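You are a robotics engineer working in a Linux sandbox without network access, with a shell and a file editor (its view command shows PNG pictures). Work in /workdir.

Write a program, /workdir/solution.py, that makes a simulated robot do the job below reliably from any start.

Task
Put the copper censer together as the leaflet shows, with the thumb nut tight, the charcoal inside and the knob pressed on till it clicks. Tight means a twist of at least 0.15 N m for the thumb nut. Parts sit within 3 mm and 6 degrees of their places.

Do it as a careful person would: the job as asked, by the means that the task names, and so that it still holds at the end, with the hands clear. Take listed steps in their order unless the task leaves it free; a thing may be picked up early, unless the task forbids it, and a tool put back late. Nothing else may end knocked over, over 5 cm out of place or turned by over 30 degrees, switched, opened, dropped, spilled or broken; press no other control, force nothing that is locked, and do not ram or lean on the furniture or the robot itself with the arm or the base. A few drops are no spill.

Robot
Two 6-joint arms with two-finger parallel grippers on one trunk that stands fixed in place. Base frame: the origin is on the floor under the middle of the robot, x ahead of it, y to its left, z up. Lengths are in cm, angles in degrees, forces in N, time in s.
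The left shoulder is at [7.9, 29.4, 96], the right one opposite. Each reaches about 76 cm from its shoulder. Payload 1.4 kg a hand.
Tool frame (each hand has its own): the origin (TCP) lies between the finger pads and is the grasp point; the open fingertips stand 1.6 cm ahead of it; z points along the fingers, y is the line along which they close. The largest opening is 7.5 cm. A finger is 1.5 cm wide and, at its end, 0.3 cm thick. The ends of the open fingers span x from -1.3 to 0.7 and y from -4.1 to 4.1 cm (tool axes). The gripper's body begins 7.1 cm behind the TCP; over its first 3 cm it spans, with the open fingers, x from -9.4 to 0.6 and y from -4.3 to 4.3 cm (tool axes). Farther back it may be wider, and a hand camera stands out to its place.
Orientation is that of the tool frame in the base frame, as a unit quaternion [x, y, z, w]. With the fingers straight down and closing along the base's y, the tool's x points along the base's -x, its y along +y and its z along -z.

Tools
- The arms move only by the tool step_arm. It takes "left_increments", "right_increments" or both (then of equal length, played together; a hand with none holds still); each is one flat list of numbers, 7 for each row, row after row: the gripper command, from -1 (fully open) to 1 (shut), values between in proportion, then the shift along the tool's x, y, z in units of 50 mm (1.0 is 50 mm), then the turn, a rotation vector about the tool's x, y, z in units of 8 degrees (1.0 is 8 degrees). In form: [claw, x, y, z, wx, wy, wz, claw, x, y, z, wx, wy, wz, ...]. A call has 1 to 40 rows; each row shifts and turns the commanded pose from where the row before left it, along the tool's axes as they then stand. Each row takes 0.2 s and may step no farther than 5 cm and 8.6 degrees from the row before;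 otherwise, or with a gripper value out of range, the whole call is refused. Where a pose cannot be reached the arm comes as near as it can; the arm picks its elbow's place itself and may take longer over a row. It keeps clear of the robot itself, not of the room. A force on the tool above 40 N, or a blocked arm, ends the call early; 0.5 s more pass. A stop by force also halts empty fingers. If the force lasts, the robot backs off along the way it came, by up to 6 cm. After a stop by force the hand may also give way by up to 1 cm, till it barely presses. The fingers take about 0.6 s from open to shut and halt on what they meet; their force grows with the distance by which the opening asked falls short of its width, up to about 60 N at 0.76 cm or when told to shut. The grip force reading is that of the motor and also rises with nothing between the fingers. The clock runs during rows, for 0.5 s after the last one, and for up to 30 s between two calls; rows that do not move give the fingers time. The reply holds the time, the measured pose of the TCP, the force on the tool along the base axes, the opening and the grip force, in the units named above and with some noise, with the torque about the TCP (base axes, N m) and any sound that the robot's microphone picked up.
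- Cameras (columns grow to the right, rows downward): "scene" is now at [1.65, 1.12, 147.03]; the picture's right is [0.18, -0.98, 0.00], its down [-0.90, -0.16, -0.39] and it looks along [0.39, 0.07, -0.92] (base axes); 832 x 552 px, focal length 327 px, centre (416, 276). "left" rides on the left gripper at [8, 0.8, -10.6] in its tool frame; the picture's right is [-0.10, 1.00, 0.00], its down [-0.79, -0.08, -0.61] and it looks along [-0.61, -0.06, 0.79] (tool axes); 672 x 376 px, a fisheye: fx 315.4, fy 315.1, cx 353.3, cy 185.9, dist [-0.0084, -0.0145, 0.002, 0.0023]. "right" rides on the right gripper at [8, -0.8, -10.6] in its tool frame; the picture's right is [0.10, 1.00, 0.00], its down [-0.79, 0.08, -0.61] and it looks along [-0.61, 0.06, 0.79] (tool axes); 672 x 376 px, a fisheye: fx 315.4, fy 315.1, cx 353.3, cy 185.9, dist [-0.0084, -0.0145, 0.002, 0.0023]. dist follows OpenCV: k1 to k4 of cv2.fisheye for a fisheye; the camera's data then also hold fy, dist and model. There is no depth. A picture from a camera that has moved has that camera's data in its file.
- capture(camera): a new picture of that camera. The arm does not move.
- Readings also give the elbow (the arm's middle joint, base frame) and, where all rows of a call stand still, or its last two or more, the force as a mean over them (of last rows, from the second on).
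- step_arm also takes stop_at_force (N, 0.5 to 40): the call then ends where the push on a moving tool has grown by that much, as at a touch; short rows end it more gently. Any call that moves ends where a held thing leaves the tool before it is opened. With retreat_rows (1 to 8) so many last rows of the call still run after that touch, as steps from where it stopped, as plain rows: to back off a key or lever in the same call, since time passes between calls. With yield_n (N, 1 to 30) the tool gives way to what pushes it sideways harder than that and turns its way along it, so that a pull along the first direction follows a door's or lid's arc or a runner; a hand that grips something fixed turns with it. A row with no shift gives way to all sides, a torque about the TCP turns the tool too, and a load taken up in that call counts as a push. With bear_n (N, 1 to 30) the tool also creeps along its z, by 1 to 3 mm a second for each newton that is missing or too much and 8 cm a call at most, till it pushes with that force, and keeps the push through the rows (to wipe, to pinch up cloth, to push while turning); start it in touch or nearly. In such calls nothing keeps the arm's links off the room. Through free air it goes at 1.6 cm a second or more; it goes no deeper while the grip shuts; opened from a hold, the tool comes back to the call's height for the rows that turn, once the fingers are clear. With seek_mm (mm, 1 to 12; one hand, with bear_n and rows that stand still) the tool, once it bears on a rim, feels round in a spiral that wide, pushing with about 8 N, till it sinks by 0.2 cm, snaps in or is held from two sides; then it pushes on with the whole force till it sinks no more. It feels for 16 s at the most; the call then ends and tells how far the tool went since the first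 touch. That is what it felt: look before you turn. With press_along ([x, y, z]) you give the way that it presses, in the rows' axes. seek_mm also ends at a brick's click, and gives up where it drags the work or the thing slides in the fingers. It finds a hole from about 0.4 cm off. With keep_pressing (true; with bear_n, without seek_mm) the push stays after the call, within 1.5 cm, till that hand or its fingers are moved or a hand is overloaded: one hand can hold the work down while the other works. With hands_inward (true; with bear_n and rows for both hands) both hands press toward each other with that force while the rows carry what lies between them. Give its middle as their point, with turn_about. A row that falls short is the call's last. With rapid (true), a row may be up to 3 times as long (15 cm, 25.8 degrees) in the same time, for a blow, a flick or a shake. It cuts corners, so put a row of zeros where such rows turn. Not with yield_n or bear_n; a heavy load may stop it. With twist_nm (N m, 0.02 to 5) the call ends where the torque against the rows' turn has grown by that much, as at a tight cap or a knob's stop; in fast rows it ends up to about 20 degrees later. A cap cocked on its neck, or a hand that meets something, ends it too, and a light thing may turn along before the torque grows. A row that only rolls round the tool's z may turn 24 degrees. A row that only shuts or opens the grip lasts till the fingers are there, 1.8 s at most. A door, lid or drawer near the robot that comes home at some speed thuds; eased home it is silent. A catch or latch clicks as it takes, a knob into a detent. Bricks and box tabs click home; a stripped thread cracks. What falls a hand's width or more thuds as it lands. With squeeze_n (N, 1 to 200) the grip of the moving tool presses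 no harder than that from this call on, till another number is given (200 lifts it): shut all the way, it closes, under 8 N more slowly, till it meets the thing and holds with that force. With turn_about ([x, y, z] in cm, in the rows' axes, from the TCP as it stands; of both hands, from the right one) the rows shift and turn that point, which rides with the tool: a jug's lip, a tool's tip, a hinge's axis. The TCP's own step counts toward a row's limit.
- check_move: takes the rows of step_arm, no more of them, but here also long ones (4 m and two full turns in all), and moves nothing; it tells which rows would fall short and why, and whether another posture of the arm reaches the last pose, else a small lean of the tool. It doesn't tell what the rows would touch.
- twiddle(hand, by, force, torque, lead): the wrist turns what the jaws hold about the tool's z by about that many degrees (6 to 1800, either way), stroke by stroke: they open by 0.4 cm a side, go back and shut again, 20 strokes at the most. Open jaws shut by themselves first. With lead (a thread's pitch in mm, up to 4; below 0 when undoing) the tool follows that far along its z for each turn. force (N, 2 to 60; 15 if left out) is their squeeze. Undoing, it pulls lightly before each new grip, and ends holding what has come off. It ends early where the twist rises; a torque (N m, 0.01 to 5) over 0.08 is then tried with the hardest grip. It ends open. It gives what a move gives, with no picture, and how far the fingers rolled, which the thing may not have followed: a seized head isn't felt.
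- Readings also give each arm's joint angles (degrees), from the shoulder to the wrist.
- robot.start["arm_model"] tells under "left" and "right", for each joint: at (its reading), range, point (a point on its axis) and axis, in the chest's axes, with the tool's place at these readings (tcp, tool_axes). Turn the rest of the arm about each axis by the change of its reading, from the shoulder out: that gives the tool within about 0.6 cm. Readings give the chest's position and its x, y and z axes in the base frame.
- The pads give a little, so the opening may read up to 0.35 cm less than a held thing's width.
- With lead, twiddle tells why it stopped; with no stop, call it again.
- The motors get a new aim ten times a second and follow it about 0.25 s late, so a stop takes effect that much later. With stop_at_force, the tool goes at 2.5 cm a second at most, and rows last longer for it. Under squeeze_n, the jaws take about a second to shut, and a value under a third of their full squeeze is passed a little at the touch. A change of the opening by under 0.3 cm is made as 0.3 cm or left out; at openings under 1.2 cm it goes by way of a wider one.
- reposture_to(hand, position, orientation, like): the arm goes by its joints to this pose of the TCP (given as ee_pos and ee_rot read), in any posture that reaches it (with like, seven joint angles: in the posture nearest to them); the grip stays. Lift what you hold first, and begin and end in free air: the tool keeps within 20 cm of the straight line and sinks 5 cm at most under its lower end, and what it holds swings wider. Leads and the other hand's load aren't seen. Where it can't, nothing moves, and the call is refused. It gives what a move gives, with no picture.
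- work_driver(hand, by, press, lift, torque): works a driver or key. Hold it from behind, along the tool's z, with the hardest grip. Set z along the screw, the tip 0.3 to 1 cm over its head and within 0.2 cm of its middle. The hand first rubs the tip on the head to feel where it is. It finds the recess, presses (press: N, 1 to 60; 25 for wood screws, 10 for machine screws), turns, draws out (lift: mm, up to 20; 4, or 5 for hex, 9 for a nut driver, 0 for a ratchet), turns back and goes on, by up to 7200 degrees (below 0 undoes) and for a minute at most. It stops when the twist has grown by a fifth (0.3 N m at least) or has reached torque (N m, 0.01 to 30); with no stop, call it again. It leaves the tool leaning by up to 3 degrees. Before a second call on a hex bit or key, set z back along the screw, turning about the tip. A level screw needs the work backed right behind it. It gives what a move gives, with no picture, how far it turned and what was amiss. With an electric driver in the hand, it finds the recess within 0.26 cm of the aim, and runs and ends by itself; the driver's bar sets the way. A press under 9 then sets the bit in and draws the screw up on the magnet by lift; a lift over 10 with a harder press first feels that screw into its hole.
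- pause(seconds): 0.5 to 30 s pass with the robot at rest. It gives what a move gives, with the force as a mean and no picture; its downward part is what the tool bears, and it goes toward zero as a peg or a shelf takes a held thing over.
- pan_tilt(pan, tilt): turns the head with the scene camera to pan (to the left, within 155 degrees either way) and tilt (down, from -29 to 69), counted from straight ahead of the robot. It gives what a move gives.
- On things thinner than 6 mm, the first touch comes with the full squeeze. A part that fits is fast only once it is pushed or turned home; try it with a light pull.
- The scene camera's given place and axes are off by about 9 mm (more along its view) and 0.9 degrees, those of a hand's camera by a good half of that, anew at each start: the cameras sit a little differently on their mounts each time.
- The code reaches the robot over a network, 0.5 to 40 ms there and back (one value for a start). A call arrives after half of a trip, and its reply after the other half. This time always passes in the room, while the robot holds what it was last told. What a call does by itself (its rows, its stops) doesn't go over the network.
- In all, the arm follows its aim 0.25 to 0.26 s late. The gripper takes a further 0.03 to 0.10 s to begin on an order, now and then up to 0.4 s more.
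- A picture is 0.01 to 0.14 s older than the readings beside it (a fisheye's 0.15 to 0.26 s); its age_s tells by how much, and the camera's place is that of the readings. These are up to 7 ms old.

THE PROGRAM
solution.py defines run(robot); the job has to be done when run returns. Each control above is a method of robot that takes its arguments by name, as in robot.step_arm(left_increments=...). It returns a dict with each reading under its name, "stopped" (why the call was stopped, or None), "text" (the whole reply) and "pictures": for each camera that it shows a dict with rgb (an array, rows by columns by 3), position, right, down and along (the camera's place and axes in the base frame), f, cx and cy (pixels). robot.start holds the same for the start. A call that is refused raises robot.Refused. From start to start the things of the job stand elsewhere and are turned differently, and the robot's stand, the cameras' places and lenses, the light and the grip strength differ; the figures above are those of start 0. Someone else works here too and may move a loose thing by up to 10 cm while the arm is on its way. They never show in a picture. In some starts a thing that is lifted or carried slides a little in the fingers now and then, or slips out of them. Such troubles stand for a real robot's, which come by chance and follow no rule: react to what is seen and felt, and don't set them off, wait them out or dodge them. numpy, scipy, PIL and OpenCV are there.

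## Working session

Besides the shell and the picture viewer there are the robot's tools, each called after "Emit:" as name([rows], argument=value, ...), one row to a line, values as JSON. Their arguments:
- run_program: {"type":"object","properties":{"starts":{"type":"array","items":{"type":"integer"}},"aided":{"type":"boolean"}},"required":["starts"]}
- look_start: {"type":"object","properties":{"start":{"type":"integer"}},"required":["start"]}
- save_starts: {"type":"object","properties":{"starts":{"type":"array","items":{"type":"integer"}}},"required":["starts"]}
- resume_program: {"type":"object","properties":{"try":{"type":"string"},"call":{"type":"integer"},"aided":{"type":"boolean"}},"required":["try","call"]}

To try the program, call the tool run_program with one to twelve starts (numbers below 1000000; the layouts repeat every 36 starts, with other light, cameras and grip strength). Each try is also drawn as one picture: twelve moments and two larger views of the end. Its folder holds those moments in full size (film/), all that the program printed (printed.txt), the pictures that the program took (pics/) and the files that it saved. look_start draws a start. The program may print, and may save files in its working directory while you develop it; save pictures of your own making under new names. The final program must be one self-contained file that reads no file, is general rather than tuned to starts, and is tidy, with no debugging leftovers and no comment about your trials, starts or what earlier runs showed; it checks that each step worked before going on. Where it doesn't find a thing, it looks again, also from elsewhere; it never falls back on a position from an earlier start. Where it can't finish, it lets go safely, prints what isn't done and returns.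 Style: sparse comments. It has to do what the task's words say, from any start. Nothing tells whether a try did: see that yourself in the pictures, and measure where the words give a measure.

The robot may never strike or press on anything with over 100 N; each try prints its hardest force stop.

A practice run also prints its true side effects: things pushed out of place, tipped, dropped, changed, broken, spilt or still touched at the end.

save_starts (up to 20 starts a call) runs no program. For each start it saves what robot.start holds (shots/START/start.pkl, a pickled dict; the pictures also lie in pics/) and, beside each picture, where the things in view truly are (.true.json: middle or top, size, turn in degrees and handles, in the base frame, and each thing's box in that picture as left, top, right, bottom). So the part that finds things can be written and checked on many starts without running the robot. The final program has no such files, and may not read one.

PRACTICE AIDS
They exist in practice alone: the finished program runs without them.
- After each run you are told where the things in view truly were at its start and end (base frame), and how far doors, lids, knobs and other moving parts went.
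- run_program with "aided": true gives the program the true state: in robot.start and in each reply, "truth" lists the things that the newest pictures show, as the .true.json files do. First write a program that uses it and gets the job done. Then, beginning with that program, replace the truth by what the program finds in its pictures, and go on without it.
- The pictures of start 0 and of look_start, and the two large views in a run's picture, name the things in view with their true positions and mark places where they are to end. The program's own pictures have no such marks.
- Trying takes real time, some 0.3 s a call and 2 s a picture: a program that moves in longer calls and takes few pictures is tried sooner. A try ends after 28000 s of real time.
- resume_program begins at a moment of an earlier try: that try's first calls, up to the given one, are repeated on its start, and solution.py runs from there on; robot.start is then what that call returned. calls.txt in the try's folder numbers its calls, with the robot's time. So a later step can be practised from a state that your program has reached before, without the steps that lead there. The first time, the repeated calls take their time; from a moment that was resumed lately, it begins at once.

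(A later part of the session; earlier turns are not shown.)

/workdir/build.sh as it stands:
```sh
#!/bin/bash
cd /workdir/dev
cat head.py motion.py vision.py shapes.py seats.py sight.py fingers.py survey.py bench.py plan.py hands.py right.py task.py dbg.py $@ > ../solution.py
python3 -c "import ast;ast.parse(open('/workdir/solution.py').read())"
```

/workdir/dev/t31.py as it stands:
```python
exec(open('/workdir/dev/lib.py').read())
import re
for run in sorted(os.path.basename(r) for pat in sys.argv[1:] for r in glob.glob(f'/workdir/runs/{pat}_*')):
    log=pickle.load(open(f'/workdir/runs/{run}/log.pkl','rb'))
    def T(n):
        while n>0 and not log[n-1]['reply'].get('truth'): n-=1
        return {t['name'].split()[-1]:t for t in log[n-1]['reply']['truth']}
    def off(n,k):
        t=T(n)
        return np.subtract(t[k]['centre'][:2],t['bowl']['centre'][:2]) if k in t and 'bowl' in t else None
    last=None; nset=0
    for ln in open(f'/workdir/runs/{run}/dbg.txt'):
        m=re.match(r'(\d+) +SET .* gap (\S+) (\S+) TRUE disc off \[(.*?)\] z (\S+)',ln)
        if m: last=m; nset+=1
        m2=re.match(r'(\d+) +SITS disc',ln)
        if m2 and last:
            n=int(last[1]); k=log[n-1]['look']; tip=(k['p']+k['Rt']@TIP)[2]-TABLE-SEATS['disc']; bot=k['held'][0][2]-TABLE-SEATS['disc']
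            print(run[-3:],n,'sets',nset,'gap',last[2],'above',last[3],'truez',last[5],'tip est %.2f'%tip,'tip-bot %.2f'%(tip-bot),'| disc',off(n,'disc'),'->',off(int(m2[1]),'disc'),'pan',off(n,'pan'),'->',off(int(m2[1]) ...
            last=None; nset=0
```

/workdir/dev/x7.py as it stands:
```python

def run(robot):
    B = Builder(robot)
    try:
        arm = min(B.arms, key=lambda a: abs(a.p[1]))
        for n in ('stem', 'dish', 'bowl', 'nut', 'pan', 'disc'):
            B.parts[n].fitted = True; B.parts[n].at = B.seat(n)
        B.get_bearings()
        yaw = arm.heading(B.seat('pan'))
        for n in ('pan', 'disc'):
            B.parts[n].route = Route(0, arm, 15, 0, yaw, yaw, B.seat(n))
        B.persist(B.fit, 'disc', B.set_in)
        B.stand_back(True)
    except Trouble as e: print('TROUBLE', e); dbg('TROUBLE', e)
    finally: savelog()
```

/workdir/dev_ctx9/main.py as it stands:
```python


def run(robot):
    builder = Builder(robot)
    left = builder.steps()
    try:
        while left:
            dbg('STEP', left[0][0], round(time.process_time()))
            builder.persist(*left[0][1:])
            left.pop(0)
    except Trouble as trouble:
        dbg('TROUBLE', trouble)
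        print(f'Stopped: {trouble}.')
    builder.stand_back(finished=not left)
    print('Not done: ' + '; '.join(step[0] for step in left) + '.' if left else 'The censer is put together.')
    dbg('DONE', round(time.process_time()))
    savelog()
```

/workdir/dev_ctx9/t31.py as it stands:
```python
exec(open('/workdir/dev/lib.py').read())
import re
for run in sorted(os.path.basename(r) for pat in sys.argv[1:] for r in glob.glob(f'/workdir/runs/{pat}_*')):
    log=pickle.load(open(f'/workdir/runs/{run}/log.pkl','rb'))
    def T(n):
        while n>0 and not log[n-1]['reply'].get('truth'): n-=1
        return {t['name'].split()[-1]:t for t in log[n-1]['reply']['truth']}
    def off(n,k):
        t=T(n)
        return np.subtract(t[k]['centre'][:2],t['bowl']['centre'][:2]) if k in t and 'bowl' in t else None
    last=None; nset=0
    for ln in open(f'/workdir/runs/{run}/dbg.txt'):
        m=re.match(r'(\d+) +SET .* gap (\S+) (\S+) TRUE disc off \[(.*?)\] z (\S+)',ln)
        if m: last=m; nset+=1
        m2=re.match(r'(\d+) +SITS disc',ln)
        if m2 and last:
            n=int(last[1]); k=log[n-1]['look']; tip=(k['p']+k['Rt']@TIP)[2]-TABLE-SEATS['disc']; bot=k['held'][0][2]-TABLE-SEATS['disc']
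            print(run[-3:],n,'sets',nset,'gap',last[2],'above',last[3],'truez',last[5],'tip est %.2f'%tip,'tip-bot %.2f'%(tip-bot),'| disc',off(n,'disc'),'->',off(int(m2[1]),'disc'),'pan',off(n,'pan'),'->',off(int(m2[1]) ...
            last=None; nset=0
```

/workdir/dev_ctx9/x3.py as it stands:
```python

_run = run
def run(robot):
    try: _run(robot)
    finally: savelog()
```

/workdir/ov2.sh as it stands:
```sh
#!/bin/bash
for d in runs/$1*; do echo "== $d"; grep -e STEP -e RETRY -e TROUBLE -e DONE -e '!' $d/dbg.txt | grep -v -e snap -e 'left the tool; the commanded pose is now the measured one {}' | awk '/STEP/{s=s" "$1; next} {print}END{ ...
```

Emit:
resume_program(try="040_start260", call=502, aided=true)

```text
start 260: the program ran to its end; ended at 1047 s after 90 calls; force stops 0; side effects: none; picture: runs/043_start260/film.png
truly, at the start (base frame, cm): onyx censer foot middle [51.3, -1.2, 78.7], turned -175.0 degrees; turned stem middle [30.9, -11.2, 76.0], turned -48.0 degrees; brass ash dish middle [33.9, 10.5, 74.6], turned -70.0 degrees; copper bowl middle [50.9, 16.7, 76.5], turned -59.0 degrees; iron fire pan middle [38.1, -0.5, 75.6], turned 131.0 degrees; charcoal disc middle [32.0, -32.1, 74.6], turned 46.0 degrees; pierced lid middle [44.7, -26.1, 77.2], turned 169.0 degrees; thumb nut middle [32.3, -20.2, 74.7], turned 64.0 degrees; wooden knob middle [46.5, -16.9, 75.2], turned -45.0 degrees; leaflet middle [69.5, -5.9, 87.3], turned -90.0 degrees
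truly, at the end (base frame, cm): onyx censer foot middle [36.9, -3.9, 78.7], turned -38.0 degrees; turned stem middle [36.9, -3.8, 78.4], turned 93.0 degrees; brass ash dish middle [36.9, -3.8, 81.0], turned 45.0 degrees; copper bowl middle [36.9, -3.8, 83.2], turned 34.0 degrees; iron fire pan middle [37.0, -3.8, 84.1], turned 135.0 degrees; charcoal disc middle [36.9, -3.9, 85.8], turned 158.0 degrees; pierced lid middle [44.7, -26.1, 77.2], turned 169.0 degrees; wooden knob middle [46.5, -16.9, 75.2], turned -45.0 degrees
```

```bash
cd /workdir; ./build.sh main.py x3.py; python3 dev/plantest.py 2 2>&1 | tail -3
```

```text
33.2 [46. -6.] d47 lid:r15> foot:l19> stem:l35> stem:r15 dish:l23 bowl:l27 nut:l26> nut:r14 pan:r15 disc:r35/40> disc:r15 lid:r15 (moved to [53. 29.]) knob:l10> knob:r18 31s
34.2 [ 45. -10.] d44 (moved to [60. 16.]) stem:l27 dish:l27 bowl:l31> bowl:l27 nut:r18 pan:r15 disc:r15 lid:r15 knob:l46/-25> knob:r10 17s
35.2 [37.  4.] d40 foot:l15> stem:l15/12 dish:l15 bowl:l15 nut:l10 pan:r15 (moved to [ 40. -17.]) disc:r15/25 lid:r15 knob:l10 5s
```

Emit:
run_program(starts=[272,273,274,275,276,277,278,279,280,281,282,283], aided=true)

```text
start 272: the program ran to its end; ended at 1441 s after 848 calls; force stops 0; side effects: none; picture: runs/044_start272/film.png
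truly, at the start (base frame, cm): onyx censer foot middle [53.2, 22.7, 78.7], turned 111.0 degrees; turned stem middle [45.2, -9.0, 76.0], turned 131.0 degrees; brass ash dish middle [39.7, 25.6, 74.6], turned -76.0 degrees; copper bowl middle [49.4, 3.5, 76.5], turned -131.0 degrees; iron fire pan middle [37.5, -25.5, 75.6], turned -109.0 degrees; charcoal disc middle [41.5, -15.9, 74.6], turned 166.0 degrees; pierced lid middle [52.2, -20.2, 77.2], turned -95.0 degrees; thumb nut middle [50.4, -29.4, 74.7], turned -29.0 degrees; wooden knob middle [41.2, 18.7, 75.2], turned -173.0 degrees; leaflet middle [72.1, -7.4, 87.3], turned -89.0 degrees
truly, at the end (base frame, cm): onyx censer foot middle [41.5, 4.2, 78.7], turned -167.0 degrees; copper bowl middle [41.5, 4.2, 83.2], turned -29.0 degrees; iron fire pan middle [41.4, 4.1, 84.1], turned -75.0 degrees; charcoal disc middle [41.5, 4.2, 85.8], turned -166.0 degrees; pierced lid middle [41.6, 4.2, 88.3], turned -72.0 degrees; wooden knob middle [41.6, 4.2, 91.9], turned 168.0 degrees
The censer is put together.

start 273: the program ran to its end; ended at 969 s after 535 calls; force stops 0; side effects: none; picture: runs/044_start273/film.png
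truly, at the start (base frame, cm): onyx censer foot middle [48.0, -12.1, 78.7], turned -137.0 degrees; turned stem middle [42.6, 15.9, 76.0], turned 96.0 degrees; brass ash dish middle [37.9, 4.5, 74.6], turned 64.0 degrees; copper bowl middle [51.5, 4.1, 76.5], turned -97.0 degrees; iron fire pan middle [39.3, -29.8, 75.6], turned -168.0 degrees; charcoal disc middle [47.6, -44.5, 74.6], turned -174.0 degrees; pierced lid middle [56.4, -28.1, 77.2], turned -89.0 degrees; thumb nut middle [48.0, -26.7, 74.7], turned 25.0 degrees; wooden knob middle [58.4, 14.4, 75.2], turned 101.0 degrees
truly, at the end (base frame, cm): onyx censer foot middle [38.4, -6.6, 78.7], turned 146.0 degrees; copper bowl middle [38.4, -6.6, 83.2], turned 154.0 degrees; iron fire pan middle [38.5, -6.7, 84.1], turned -11.0 degrees; charcoal disc middle [38.5, -6.7, 85.8], turned -117.0 degrees; pierced lid middle [38.4, -6.5, 88.3], turned -57.0 degrees; wooden knob middle [38.4, -6.5, 91.9], turned 69.0 degrees
The censer is put together.

start 274: the program ran to its end; ended at 933 s after 486 calls; force stops 0; side effects: none; picture: runs/044_start274/film.png
truly, at the start (base frame, cm): onyx censer foot middle [47.4, -9.1, 78.7], turned -96.0 degrees; turned stem middle [33.3, 18.6, 76.0], turned -122.0 degrees; brass ash dish middle [44.6, 17.2, 74.6], turned -146.0 degrees; copper bowl middle [33.1, -16.6, 76.5], turned -178.0 degrees; iron fire pan middle [31.9, -28.9, 75.6], turned -73.0 degrees; charcoal disc middle [47.5, -36.9, 74.6], turned 13.0 degrees; pierced lid middle [47.5, -26.1, 77.2], turned 130.0 degrees; thumb nut middle [30.4, -39.4, 74.7], turned -81.0 degrees; wooden knob middle [44.5, 1.2, 75.2], turned 176.0 degrees; leaflet middle [66.9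, -6.4, 87.3], turned -89.0 degrees
truly, at the end (base frame, cm): onyx censer foot middle [34.8, 9.8, 78.7], turned 59.0 degrees; turned stem middle [34.9, 9.9, 78.4], turned -9.0 degrees; copper bowl middle [34.8, 9.9, 83.2], turned -20.0 degrees; iron fire pan middle [34.8, 10.0, 84.1], turned -45.0 degrees; pierced lid middle [34.9, 9.9, 88.3], turned 178.0 degrees; thumb nut middle [34.8, 9.8, 83.2], turned 93.0 degrees; wooden knob middle [34.9, 9.9, 91.9], turned -170.0 degrees
The censer is put together.

start 275: the program ran to its end; ended at 900 s after 487 calls; force stops 0; side effects: none; picture: runs/044_start275/film.png
truly, at the start (base frame, cm): onyx censer foot middle [47.9, 3.9, 78.7], turned 67.0 degrees; turned stem middle [37.2, 35.0, 76.0], turned -50.0 degrees; brass ash dish middle [44.3, 23.8, 74.6], turned 73.0 degrees; copper bowl middle [56.9, 23.9, 76.5], turned 171.0 degrees; iron fire pan middle [42.9, -24.0, 75.6], turned -103.0 degrees; charcoal disc middle [53.6, -22.2, 74.6], turned 130.0 degrees; pierced lid middle [49.3, -12.4, 77.2], turned -87.0 degrees; thumb nut middle [54.6, 15.1, 74.7], turned -96.0 degrees; wooden knob middle [53.4, 34.3, 75.2], turned -144.0 degrees
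truly, at the end (base frame, cm): onyx censer foot middle [39.4, 5.7, 78.7], turned -170.0 degrees; copper bowl middle [39.4, 5.7, 83.2], turned -97.0 degrees; iron fire pan middle [39.3, 5.7, 84.1], turned -62.0 degrees; charcoal disc middle [39.4, 5.7, 85.8], turned -150.0 degrees; pierced lid middle [39.3, 5.6, 88.3], turned -67.0 degrees; wooden knob middle [39.3, 5.6, 91.9], turned 176.0 degrees
The censer is put together.

start 276: the program ran to its end; ended at 1217 s after 673 calls; force stops 0; side effects: none; picture: runs/044_start276/film.png
truly, at the start (base frame, cm): onyx censer foot middle [46.5, 0.6, 78.7], turned 80.0 degrees; turned stem middle [53.3, -13.6, 76.0], turned 19.0 degrees; brass ash dish middle [50.9, 25.3, 74.6], turned 166.0 degrees; copper bowl middle [57.0, 13.8, 76.5], turned -87.0 degrees; iron fire pan middle [44.1, -25.4, 75.6], turned -71.0 degrees; charcoal disc middle [67.7, -34.3, 74.6], turned 24.0 degrees; pierced lid middle [59.4, -23.0, 77.2], turned -88.0 degrees; thumb nut middle [60.3, 0.3, 74.7], turned 141.0 degrees; wooden knob middle [43.9, 19.4, 75.2], turned -133.0 degrees
truly, at the end (base frame, cm): onyx censer foot middle [45.3, 6.6, 78.7], turned -142.0 degrees; copper bowl middle [45.3, 6.7, 83.2], turned 29.0 degrees; charcoal disc middle [45.3, 6.7, 85.8], turned 79.0 degrees; pierced lid middle [45.3, 6.7, 88.3], turned -56.0 degrees; wooden knob middle [45.3, 6.7, 91.9], turned -147.0 degrees
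The censer is put together.

start 277: the program ran to its end; ended at 925 s after 477 calls; force stops 0; side effects: none; picture: runs/044_start277/film.png
truly, at the start (base frame, cm): onyx censer foot middle [46.6, 6.5, 78.7], turned -90.0 degrees; turned stem middle [29.2, 28.7, 76.0], turned -21.0 degrees; brass ash dish middle [29.0, 14.0, 74.6], turned 51.0 degrees; copper bowl middle [47.4, 32.5, 76.5], turned 93.0 degrees; iron fire pan middle [32.6, -15.4, 75.6], turned -129.0 degrees; charcoal disc middle [47.2, -10.6, 74.6], turned 15.0 degrees; pierced lid middle [44.5, 19.5, 77.2], turned -97.0 degrees; thumb nut middle [37.5, 9.3, 74.7], turned 0.0 degrees; wooden knob middle [31.7, 22.5, 75.2], turned 130.0 degrees; leaflet middle [63.4, 3.0, 87.3], turned -90.0 degrees
truly, at the end (base frame, cm): onyx censer foot middle [29.9, -2.7, 78.7], turned 2.0 degrees; copper bowl middle [29.9, -2.7, 83.2], turned 147.0 degrees; charcoal disc middle [30.0, -2.6, 85.8], turned 38.0 degrees; pierced lid middle [30.0, -2.7, 88.3], turned -135.0 degrees; wooden knob middle [30.0, -2.7, 91.9], turned 91.0 degrees
The censer is put together.

start 278: the program ran to its end; ended at 961 s after 547 calls; force stops 0; side effects: none; picture: runs/044_start278/film.png
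truly, at the start (base frame, cm): onyx censer foot middle [49.7, -4.4, 78.7], turned -4.0 degrees; turned stem middle [41.3, -15.5, 76.0], turned 49.0 degrees; brass ash dish middle [45.6, 17.8, 74.6], turned 20.0 degrees; copper bowl middle [59.2, 10.2, 76.5], turned -77.0 degrees; iron fire pan middle [50.1, -27.0, 75.6], turned -142.0 degrees; charcoal disc middle [40.6, -24.1, 74.6], turned -65.0 degrees; pierced lid middle [61.2, -26.9, 77.2], turned -94.0 degrees; thumb nut middle [62.8, -13.5, 74.7], turned -72.0 degrees; wooden knob middle [39.9, 0.9, 75.2], turned 81.0 degrees
truly, at the end (base frame, cm): onyx censer foot middle [43.3, -3.7, 78.7], turned 144.0 degrees; turned stem middle [43.3, -3.6, 78.4], turned -139.0 degrees; brass ash dish middle [43.4, -3.7, 81.0], turned 139.0 degrees; copper bowl middle [43.4, -3.7, 83.2], turned 42.0 degrees; iron fire pan middle [43.4, -3.7, 84.1], turned -111.0 degrees; charcoal disc middle [43.3, -3.8, 85.8], turned -40.0 degrees; pierced lid middle [43.4, -3.6, 88.3], turned -62.0 degrees; thumb nut middle [43.3, -3.7, 83.2], turned 28.0 degrees; wooden knob middle [43.4, -3.6, 91.9], turned 75.0 degrees
The censer is put together.

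start 279: the program ran to its end; ended at 862 s after 464 calls; force stops 0; side effects: none; picture: runs/044_start279/film.png
truly, at the start (base frame, cm): onyx censer foot middle [54.0, 9.5, 78.7], turned 67.0 degrees; turned stem middle [57.4, 27.8, 76.0], turned -129.0 degrees; brass ash dish middle [54.4, 45.9, 74.6], turned -10.0 degrees; copper bowl middle [35.4, 26.9, 76.5], turned 50.0 degrees; iron fire pan middle [37.3, 3.6, 75.6], turned 130.0 degrees; charcoal disc middle [45.4, -4.4, 74.6], turned 66.0 degrees; pierced lid middle [55.9, -5.2, 77.2], turned 99.0 degrees; thumb nut middle [35.8, 11.7, 74.7], turned 34.0 degrees; wooden knob middle [48.6, 22.9, 75.2], turned 96.0 degrees; leaflet middle [73.3, 21.1, 87.3], turned -90.0 degrees
truly, at the end (base frame, cm): onyx censer foot middle [46.0, 38.9, 78.7], turned -132.0 degrees; turned stem middle [46.0, 38.8, 78.4], turned 12.0 degrees; brass ash dish middle [46.0, 38.9, 81.0], turned 111.0 degrees; copper bowl middle [46.0, 38.9, 83.2], turned -165.0 degrees; iron fire pan middle [46.0, 38.9, 84.1], turned 179.0 degrees; charcoal disc middle [45.9, 38.8, 85.8], turned 93.0 degrees; pierced lid middle [46.1, 38.9, 88.3], turned 156.0 degrees; wooden knob middle [46.1, 38.9, 91.9], turned 117.0 degrees
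The censer is put together.

start 280: the program ran to its end; ended at 979 s after 534 calls; force stops 0; side effects: none; picture: runs/044_start280/film.png
truly, at the start (base frame, cm): onyx censer foot middle [45.5, 3.0, 78.7], turned -117.0 degrees; turned stem middle [48.8, 30.7, 76.0], turned -23.0 degrees; brass ash dish middle [47.4, 22.5, 74.6], turned -171.0 degrees; copper bowl middle [58.8, 23.7, 76.5], turned -112.0 degrees; iron fire pan middle [62.2, 1.7, 75.6], turned 126.0 degrees; charcoal disc middle [54.8, -9.6, 74.6], turned 105.0 degrees; pierced lid middle [48.1, -20.8, 77.2], turned -179.0 degrees; thumb nut middle [48.1, 16.2, 74.7], turned -87.0 degrees; wooden knob middle [61.8, 8.7, 75.2], turned -139.0 degrees
truly, at the end (base frame, cm): onyx censer foot middle [45.8, 4.6, 78.7], turned 57.0 degrees; turned stem middle [45.8, 4.6, 78.4], turned 116.0 degrees; copper bowl middle [45.9, 4.6, 83.2], turned 33.0 degrees; iron fire pan middle [45.9, 4.6, 84.1], turned 146.0 degrees; charcoal disc middle [46.0, 4.7, 85.8], turned 123.0 degrees; pierced lid middle [45.9, 4.7, 88.3], turned -151.0 degrees; wooden knob middle [45.9, 4.7, 91.9], turned -150.0 degrees
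The censer is put together.

start 281: the program ran to its end; ended at 969 s after 523 calls; force stops 0; side effects: none; picture: runs/044_start281/film.png
truly, at the start (base frame, cm): onyx censer foot middle [46.9, -4.2, 78.7], turned -161.0 degrees; turned stem middle [69.4, 20.5, 76.0], turned -108.0 degrees; brass ash dish middle [41.6, 23.7, 74.6], turned -125.0 degrees; copper bowl middle [56.5, 16.2, 76.5], turned 11.0 degrees; iron fire pan middle [59.0, -10.5, 75.6], turned -15.0 degrees; charcoal disc middle [51.5, -15.6, 74.6], turned -42.0 degrees; pierced lid middle [51.2, -26.2, 77.2], turned -175.0 degrees; thumb nut middle [40.0, -26.5, 74.7], turned 46.0 degrees; wooden knob middle [41.0, 11.0, 75.2], turned -64.0 degrees
truly, at the end (base frame, cm): onyx censer foot middle [45.1, -4.6, 78.7], turned 102.0 degrees; turned stem middle [45.0, -4.6, 78.4], turned 131.0 degrees; brass ash dish middle [45.1, -4.6, 81.0], turned 106.0 degrees; copper bowl middle [45.0, -4.6, 83.2], turned -116.0 degrees; iron fire pan middle [45.1, -4.5, 84.1], turned 5.0 degrees; pierced lid middle [45.0, -4.6, 88.3], turned -147.0 degrees; thumb nut middle [45.1, -4.6, 83.2], turned -66.0 degrees; wooden knob middle [45.0, -4.6, 91.9], turned -78.0 degrees
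The censer is put together.

start 282: the program ran to its end; ended at 1381 s after 767 calls; force stops 0; side effects: none; picture: runs/044_start282/film.png
truly, at the start (base frame, cm): onyx censer foot middle [56.1, -13.2, 78.7], turned 95.0 degrees; turned stem middle [39.7, 0.9, 76.0], turned 135.0 degrees; brass ash dish middle [36.8, 15.8, 74.6], turned -95.0 degrees; copper bowl middle [55.3, 4.8, 76.5], turned 97.0 degrees; iron fire pan middle [36.2, -34.5, 75.6], turned -29.0 degrees; charcoal disc middle [42.6, -16.0, 74.6], turned 89.0 degrees; pierced lid middle [55.5, -28.4, 77.2], turned 67.0 degrees; thumb nut middle [32.9, -5.9, 74.7], turned -180.0 degrees; wooden knob middle [46.3, -2.1, 75.2], turned -139.0 degrees; leaflet middle [73.3, -12.8, 87.3], turned -90.0 degrees
truly, at the end (base frame, cm): onyx censer foot middle [39.7, 12.9, 78.7], turned -99.0 degrees; copper bowl middle [39.7, 12.9, 83.2], turned -133.0 degrees; iron fire pan middle [39.8, 12.8, 84.1], turned 168.0 degrees; charcoal disc middle [39.8, 12.9, 85.8], turned 120.0 degrees; pierced lid middle [39.6, 12.9, 88.3], turned 117.0 degrees; wooden knob middle [39.6, 12.9, 91.9], turned -137.0 degrees
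The censer is put together.

start 283: the program ran to its end; ended at 1215 s after 709 calls; force stops 0; side effects: none; picture: runs/044_start283/film.png
truly, at the start (base frame, cm): onyx censer foot middle [50.6, 2.7, 78.7], turned -86.0 degrees; turned stem middle [54.1, 31.7, 76.0], turned 73.0 degrees; brass ash dish middle [48.8, 24.4, 74.6], turned 32.0 degrees; copper bowl middle [63.3, 17.4, 76.5], turned 111.0 degrees; iron fire pan middle [46.0, -18.1, 75.6], turned 52.0 degrees; charcoal disc middle [54.9, -18.8, 74.6], turned -138.0 degrees; pierced lid middle [66.6, -9.3, 77.2], turned -88.0 degrees; thumb nut middle [48.5, -6.8, 74.7], turned -98.0 degrees; wooden knob middle [65.5, 5.8, 75.2], turned 5.0 degrees
truly, at the end (base frame, cm): onyx censer foot middle [47.9, 16.3, 78.7], turned 44.0 degrees; turned stem middle [47.9, 16.4, 78.4], turned 171.0 degrees; copper bowl middle [47.9, 16.3, 83.2], turned -145.0 degrees; iron fire pan middle [47.9, 16.3, 84.1], turned 91.0 degrees; charcoal disc middle [48.0, 16.2, 85.8], turned -94.0 degrees; pierced lid middle [47.9, 16.3, 88.3], turned -52.0 degrees; wooden knob middle [47.9, 16.3, 91.9], turned -17.0 degrees
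The censer is put together.
```

```bash
cd /workdir; ./ov2.sh 044; python3 dev/t31.py 044; grep -h -B4 TIGHT runs/044_*/dbg.txt | grep -E "stroke|TIGHT" | cut -c1-170
```

```text
== runs/044_start272
76 ! MISSED lid
76 RETRY the lid is not where it was
138 RETRY the ash dish slipped out of the fingers
610 RETRY the charcoal does not come to the middle
848 DONE 90
steps at 0 11 72 120 187 230 284 397 432 763 811
== runs/044_start273
309   ! step_arm stopped in row 11 (right hand): the held thing left the tool; the commanded pose is now the measured one {'heard'
309 RETRY the fire pan slipped out of the fingers
535 DONE 57
steps at 0 10 38 81 121 161 193 294 421 462 497
== runs/044_start274
174 ! MISSED pan
174 RETRY the thumb nut is not where it was
486 DONE 67
steps at 0 11 41 75 110 171 221 324 361 402 440
== runs/044_start275
487 DONE 43
steps at 0 11 43 82 121 161 207 304 346 389 452
== runs/044_start276
520 RETRY the lid slipped out of the fingers
531 RETRY the lid is not where it was
553 RETRY the lid slipped out of the fingers
554 RETRY stopped in row 1 (right hand): the held thing left the tool; the commanded pose is now the measured one
673 DONE 59
steps at 0 12 44 108 149 193 260 370 412 505 636
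== runs/044_start277
477 DONE 54
steps at 0 12 42 86 126 170 201 303 345 397 442
== runs/044_start278
74 ! MISSED stem
74 RETRY the stem is not where it was
547 DONE 59
steps at 0 11 71 126 170 214 275 378 429 471 510
== runs/044_start279
464 DONE 42
steps at 0 11 45 80 115 149 180 289 321 363 427
== runs/044_start280
534 DONE 55
steps at 0 12 12 58 110 150 185 301 388 434 469
== runs/044_start281
523 DONE 64
steps at 0 11 42 115 177 219 250 350 395 442 486
== runs/044_start282
122 ! MISSED dish
122 RETRY the ash dish is not where it was
364 RETRY the fire pan slipped out of the fingers
767 DONE 94
steps at 0 11 73 119 175 225 256 347 478 665 702
== runs/044_start283
709 DONE 67
steps at 0 11 67 105 140 205 271 405 474 552 619
272 464 sets 2 gap 0.33 above 0.14 truez 0.54 tip est 1.10 tip-bot 0.63 | disc [0. 0.] -> [-0.2 -0.2] pan [ 0.  -0.1] -> [ 0.  -0.1]
272 504 sets 1 gap 0.39 above 0.16 truez 0.54 tip est 1.11 tip-bot 0.56 | disc [0.2 0. ] -> [0.2 0. ] pan [-0.1 -0.1] -> [-0.1 -0.1]
272 667 sets 14 gap 0.65 above -0.06 truez 0.64 tip est 0.90 tip-bot 0.30 | disc [-0.2  0. ] -> [-0.3  0.1] pan [-0.2 -0.2] -> [-0.2 -0.2]
272 709 sets 2 gap 0.43 above -0.08 truez 0.34 tip est 0.88 tip-bot 0.53 | disc [0. 0.] -> [0.  0.1] pan [-0.2 -0.2] -> [-0.2 -0.2]
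272 751 sets 2 gap 0.38 above 0.05 truez 0.34 tip est 1.01 tip-bot 0.58 | disc [0. 0.] -> [0. 0.] pan [-0.2 -0.2] -> [-0.2 -0.2]
273 453 sets 2 gap 0.52 above 0.07 truez 0.64 tip est 1.03 tip-bot 0.44 | disc [ 0.1 -0.1] -> [ 0.1 -0.1] pan [ 0.1 -0.1] -> [ 0.1 -0.1]
274 389 sets 1 gap 0.33 above -0.13 truez 0.34 tip est 0.84 tip-bot 0.64 | disc [-0.1  0. ] -> [-0.1 -0.1] pan [0.  0.1] -> [0.  0.1]
275 380 sets 2 gap 0.65 above 0.11 truez 0.74 tip est 1.07 tip-bot 0.31 | disc [0.1 0. ] -> [0.1 0. ] pan [0. 0.] -> [0. 0.]
276 497 sets 3 gap 0.37 above 0.17 truez 0.64 tip est 1.14 tip-bot 0.59 | disc [0. 0.] -> [0. 0.] pan [0.1 0. ] -> [0.1 0. ]
277 389 sets 3 gap 0.25 above -0.01 truez 0.44 tip est 0.98 tip-bot 0.74 | disc [0.  0.1] -> [0.1 0.1] pan [0.1 0. ] -> [0.1 0. ]
278 460 sets 2 gap 0.38 above -0.24 truez 0.24 tip est 0.72 tip-bot 0.58 | disc [ 0.  -0.1] -> [ 0.  -0.1] pan [0.1 0. ] -> [0.1 0. ]
279 355 sets 2 gap 0.66 above -0.13 truez 0.64 tip est 0.84 tip-bot 0.31 | disc [ 0.  -0.1] -> [-0.1 -0.1] pan [0. 0.] -> [0. 0.]
280 425 sets 2 gap 0.5 above 0.06 truez 0.64 tip est 1.02 tip-bot 0.45 | disc [0.1 0.1] -> [0.1 0.1] pan [0.1 0. ] -> [0.1 0. ]
281 433 sets 2 gap 0.45 above -0.18 truez 0.34 tip est 0.78 tip-bot 0.51 | disc [0.  0.1] -> [0.  0.1] pan [0.1 0.1] -> [0.1 0.1]
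282 553 sets 3 gap 0.25 above -0.25 truez 0.04 tip est 0.77 tip-bot 0.77 | disc [0.2 0. ] -> [0.2 0. ] pan [0.1 0. ] -> [0.1 0. ]
282 608 sets 4 gap 0.48 above 0.05 truez 0.54 tip est 1.01 tip-bot 0.49 | disc [ 0.2 -0.1] -> [ 0.2 -0.1] pan [ 0.1 -0.1] -> [ 0.1 -0.1]
282 657 sets 3 gap 0.48 above 0.09 truez 0.54 tip est 1.05 tip-bot 0.48 | disc [0. 0.] -> [0.1 0. ] pan [ 0.  -0.1] -> [ 0.  -0.1]
283 544 sets 2 gap 0.42 above -0.01 truez 0.44 tip est 0.94 tip-bot 0.53 | disc [ 0.1 -0.2] -> [ 0.1 -0.2] pan [ 0.  -0.1] -> [ 0.  -0.1]
393    stroke 12 53 twist 0.43 lag -3.42 TRUE nut off [0. 0.] z 0.06 tilt 0 rel 252 base yaw -167
397 TIGHT TRUE nut off [0. 0.] z 0.06 tilt 0 rel 252 base yaw -167
290    stroke 12 51 twist 0.54 lag 4.33 TRUE nut off [0. 0.] z 0.06 tilt 0 rel 150 base yaw 146
294 TIGHT TRUE nut off [0. 0.] z 0.06 tilt 0 rel 149 base yaw 146
319    stroke 12 50 twist 0.63 lag -4.8 TRUE nut off [0. 0.] z 0.06 tilt 0 rel 34 base yaw 59
324 TIGHT TRUE nut off [0. 0.] z 0.06 tilt 0 rel 34 base yaw 59
300    stroke 12 51 twist 0.56 lag -4.21 TRUE nut off [0. 0.] z 0.06 tilt 0 rel 142 base yaw -169
304 TIGHT TRUE nut off [0. 0.] z 0.06 tilt 0 rel 142 base yaw -170
366    stroke 12 51 twist 0.73 lag -4.61 TRUE nut off [0. 0.] z 0.06 tilt 0 rel 6 base yaw -142
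370 TIGHT TRUE nut off [0. 0.] z 0.06 tilt 0 rel 7 base yaw -142
299    stroke 12 53 twist 0.6 lag -4.63 TRUE nut off [0. 0.] z 0.06 tilt 0 rel 50 base yaw 2
303 TIGHT TRUE nut off [0. 0.] z 0.06 tilt 0 rel 50 base yaw 2
373    stroke 12 52 twist 0.57 lag 3.85 TRUE nut off [0. 0.] z 0.06 tilt 0 rel 243 base yaw 144
378 TIGHT TRUE nut off [0. 0.] z 0.06 tilt 0 rel 244 base yaw 144
285    stroke 12 54 twist 0.34 lag -2.48 TRUE nut off [0. 0.] z 0.06 tilt 0 rel 296 base yaw -132
289 TIGHT TRUE nut off [0. 0.] z 0.06 tilt 0 rel 295 base yaw -132
297    stroke 12 54 twist 0.58 lag -3.96 TRUE nut off [0. 0.] z 0.06 tilt 0 rel 275 base yaw 57
301 TIGHT TRUE nut off [0. 0.] z 0.06 tilt 0 rel 275 base yaw 57
345    stroke 12 54 twist 0.5 lag 3.91 TRUE nut off [0. 0.] z 0.06 tilt 0 rel 192 base yaw 102
350 TIGHT TRUE nut off [0. 0.] z 0.06 tilt 0 rel 192 base yaw 102
342    stroke 12 52 twist 0.64 lag -4.23 TRUE nut off [0. 0.] z 0.06 tilt 0 rel 30 base yaw -99
347 TIGHT TRUE nut off [0. 0.] z 0.06 tilt 0 rel 30 base yaw -99
401    stroke 12 53 twist 0.6 lag -3.65 TRUE nut off [0. 0.] z 0.06 tilt 0 rel 317 base yaw 44
405 TIGHT TRUE nut off [0. 0.] z 0.06 tilt 0 rel 317 base yaw 44
```

```bash
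cd /workdir; ls; wc -l dev/*.py | tail -70
```

```text
build.sh
dev
dev_ctx5
dev_ctx6
dev_ctx7
dev_ctx8
dev_ctx9
final.py
ov.sh
ov2.sh
pics
runs
seg.sh
sh2.sh
shots
show.sh
solution.py
start0
    24 dev/errmodel.py
    49 dev/fingers.py
    49 dev/fingfit.py
   246 dev/hands.py
     8 dev/head.py
    86 dev/lib.py
    20 dev/lint.py
    13 dev/looks.py
    17 dev/main.py
     3 dev/mkres.py
    17 dev/mont.py
   358 dev/motion.py
   196 dev/motion_old.py
   250 dev/plan.py
    44 dev/plantest.py
    20 dev/plot.py
   110 dev/right.py
    19 dev/seats.py
    25 dev/shapes.py
   185 dev/sight.py
    79 dev/survey.py
    21 dev/t1.py
    34 dev/t10.py
    26 dev/t11.py
    15 dev/t12.py
    18 dev/t13.py
    14 dev/t14.py
     8 dev/t15.py
    13 dev/t16.py
    15 dev/t2.py
    26 dev/t20.py
    23 dev/t21.py
    11 dev/t22.py
    23 dev/t23.py
     8 dev/t24.py
    13 dev/t25.py
    28 dev/t26.py
    33 dev/t27.py
    17 dev/t28.py
    18 dev/t29.py
     5 dev/t3.py
    22 dev/t30.py
    19 dev/t31.py
    22 dev/t32.py
    12 dev/t33.py
    16 dev/t34.py
    28 dev/t35.py
     9 dev/t36.py
    14 dev/t37.py
    13 dev/t38.py
    24 dev/t39.py
    25 dev/t4.py
    29 dev/t40.py
    10 dev/t5.py
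    21 dev/t6.py
    16 dev/t7.py
    14 dev/t8.py
    11 dev/t9.py
   410 dev/task.py
    13 dev/top.py
    16 dev/tq.py
   191 dev/vision.py
    37 dev/x1.py
    38 dev/x2.py
     5 dev/x3.py
    22 dev/x4.py
    37 dev/x5.py
    18 dev/x6.py
    15 dev/x7.py
  3677 total
```

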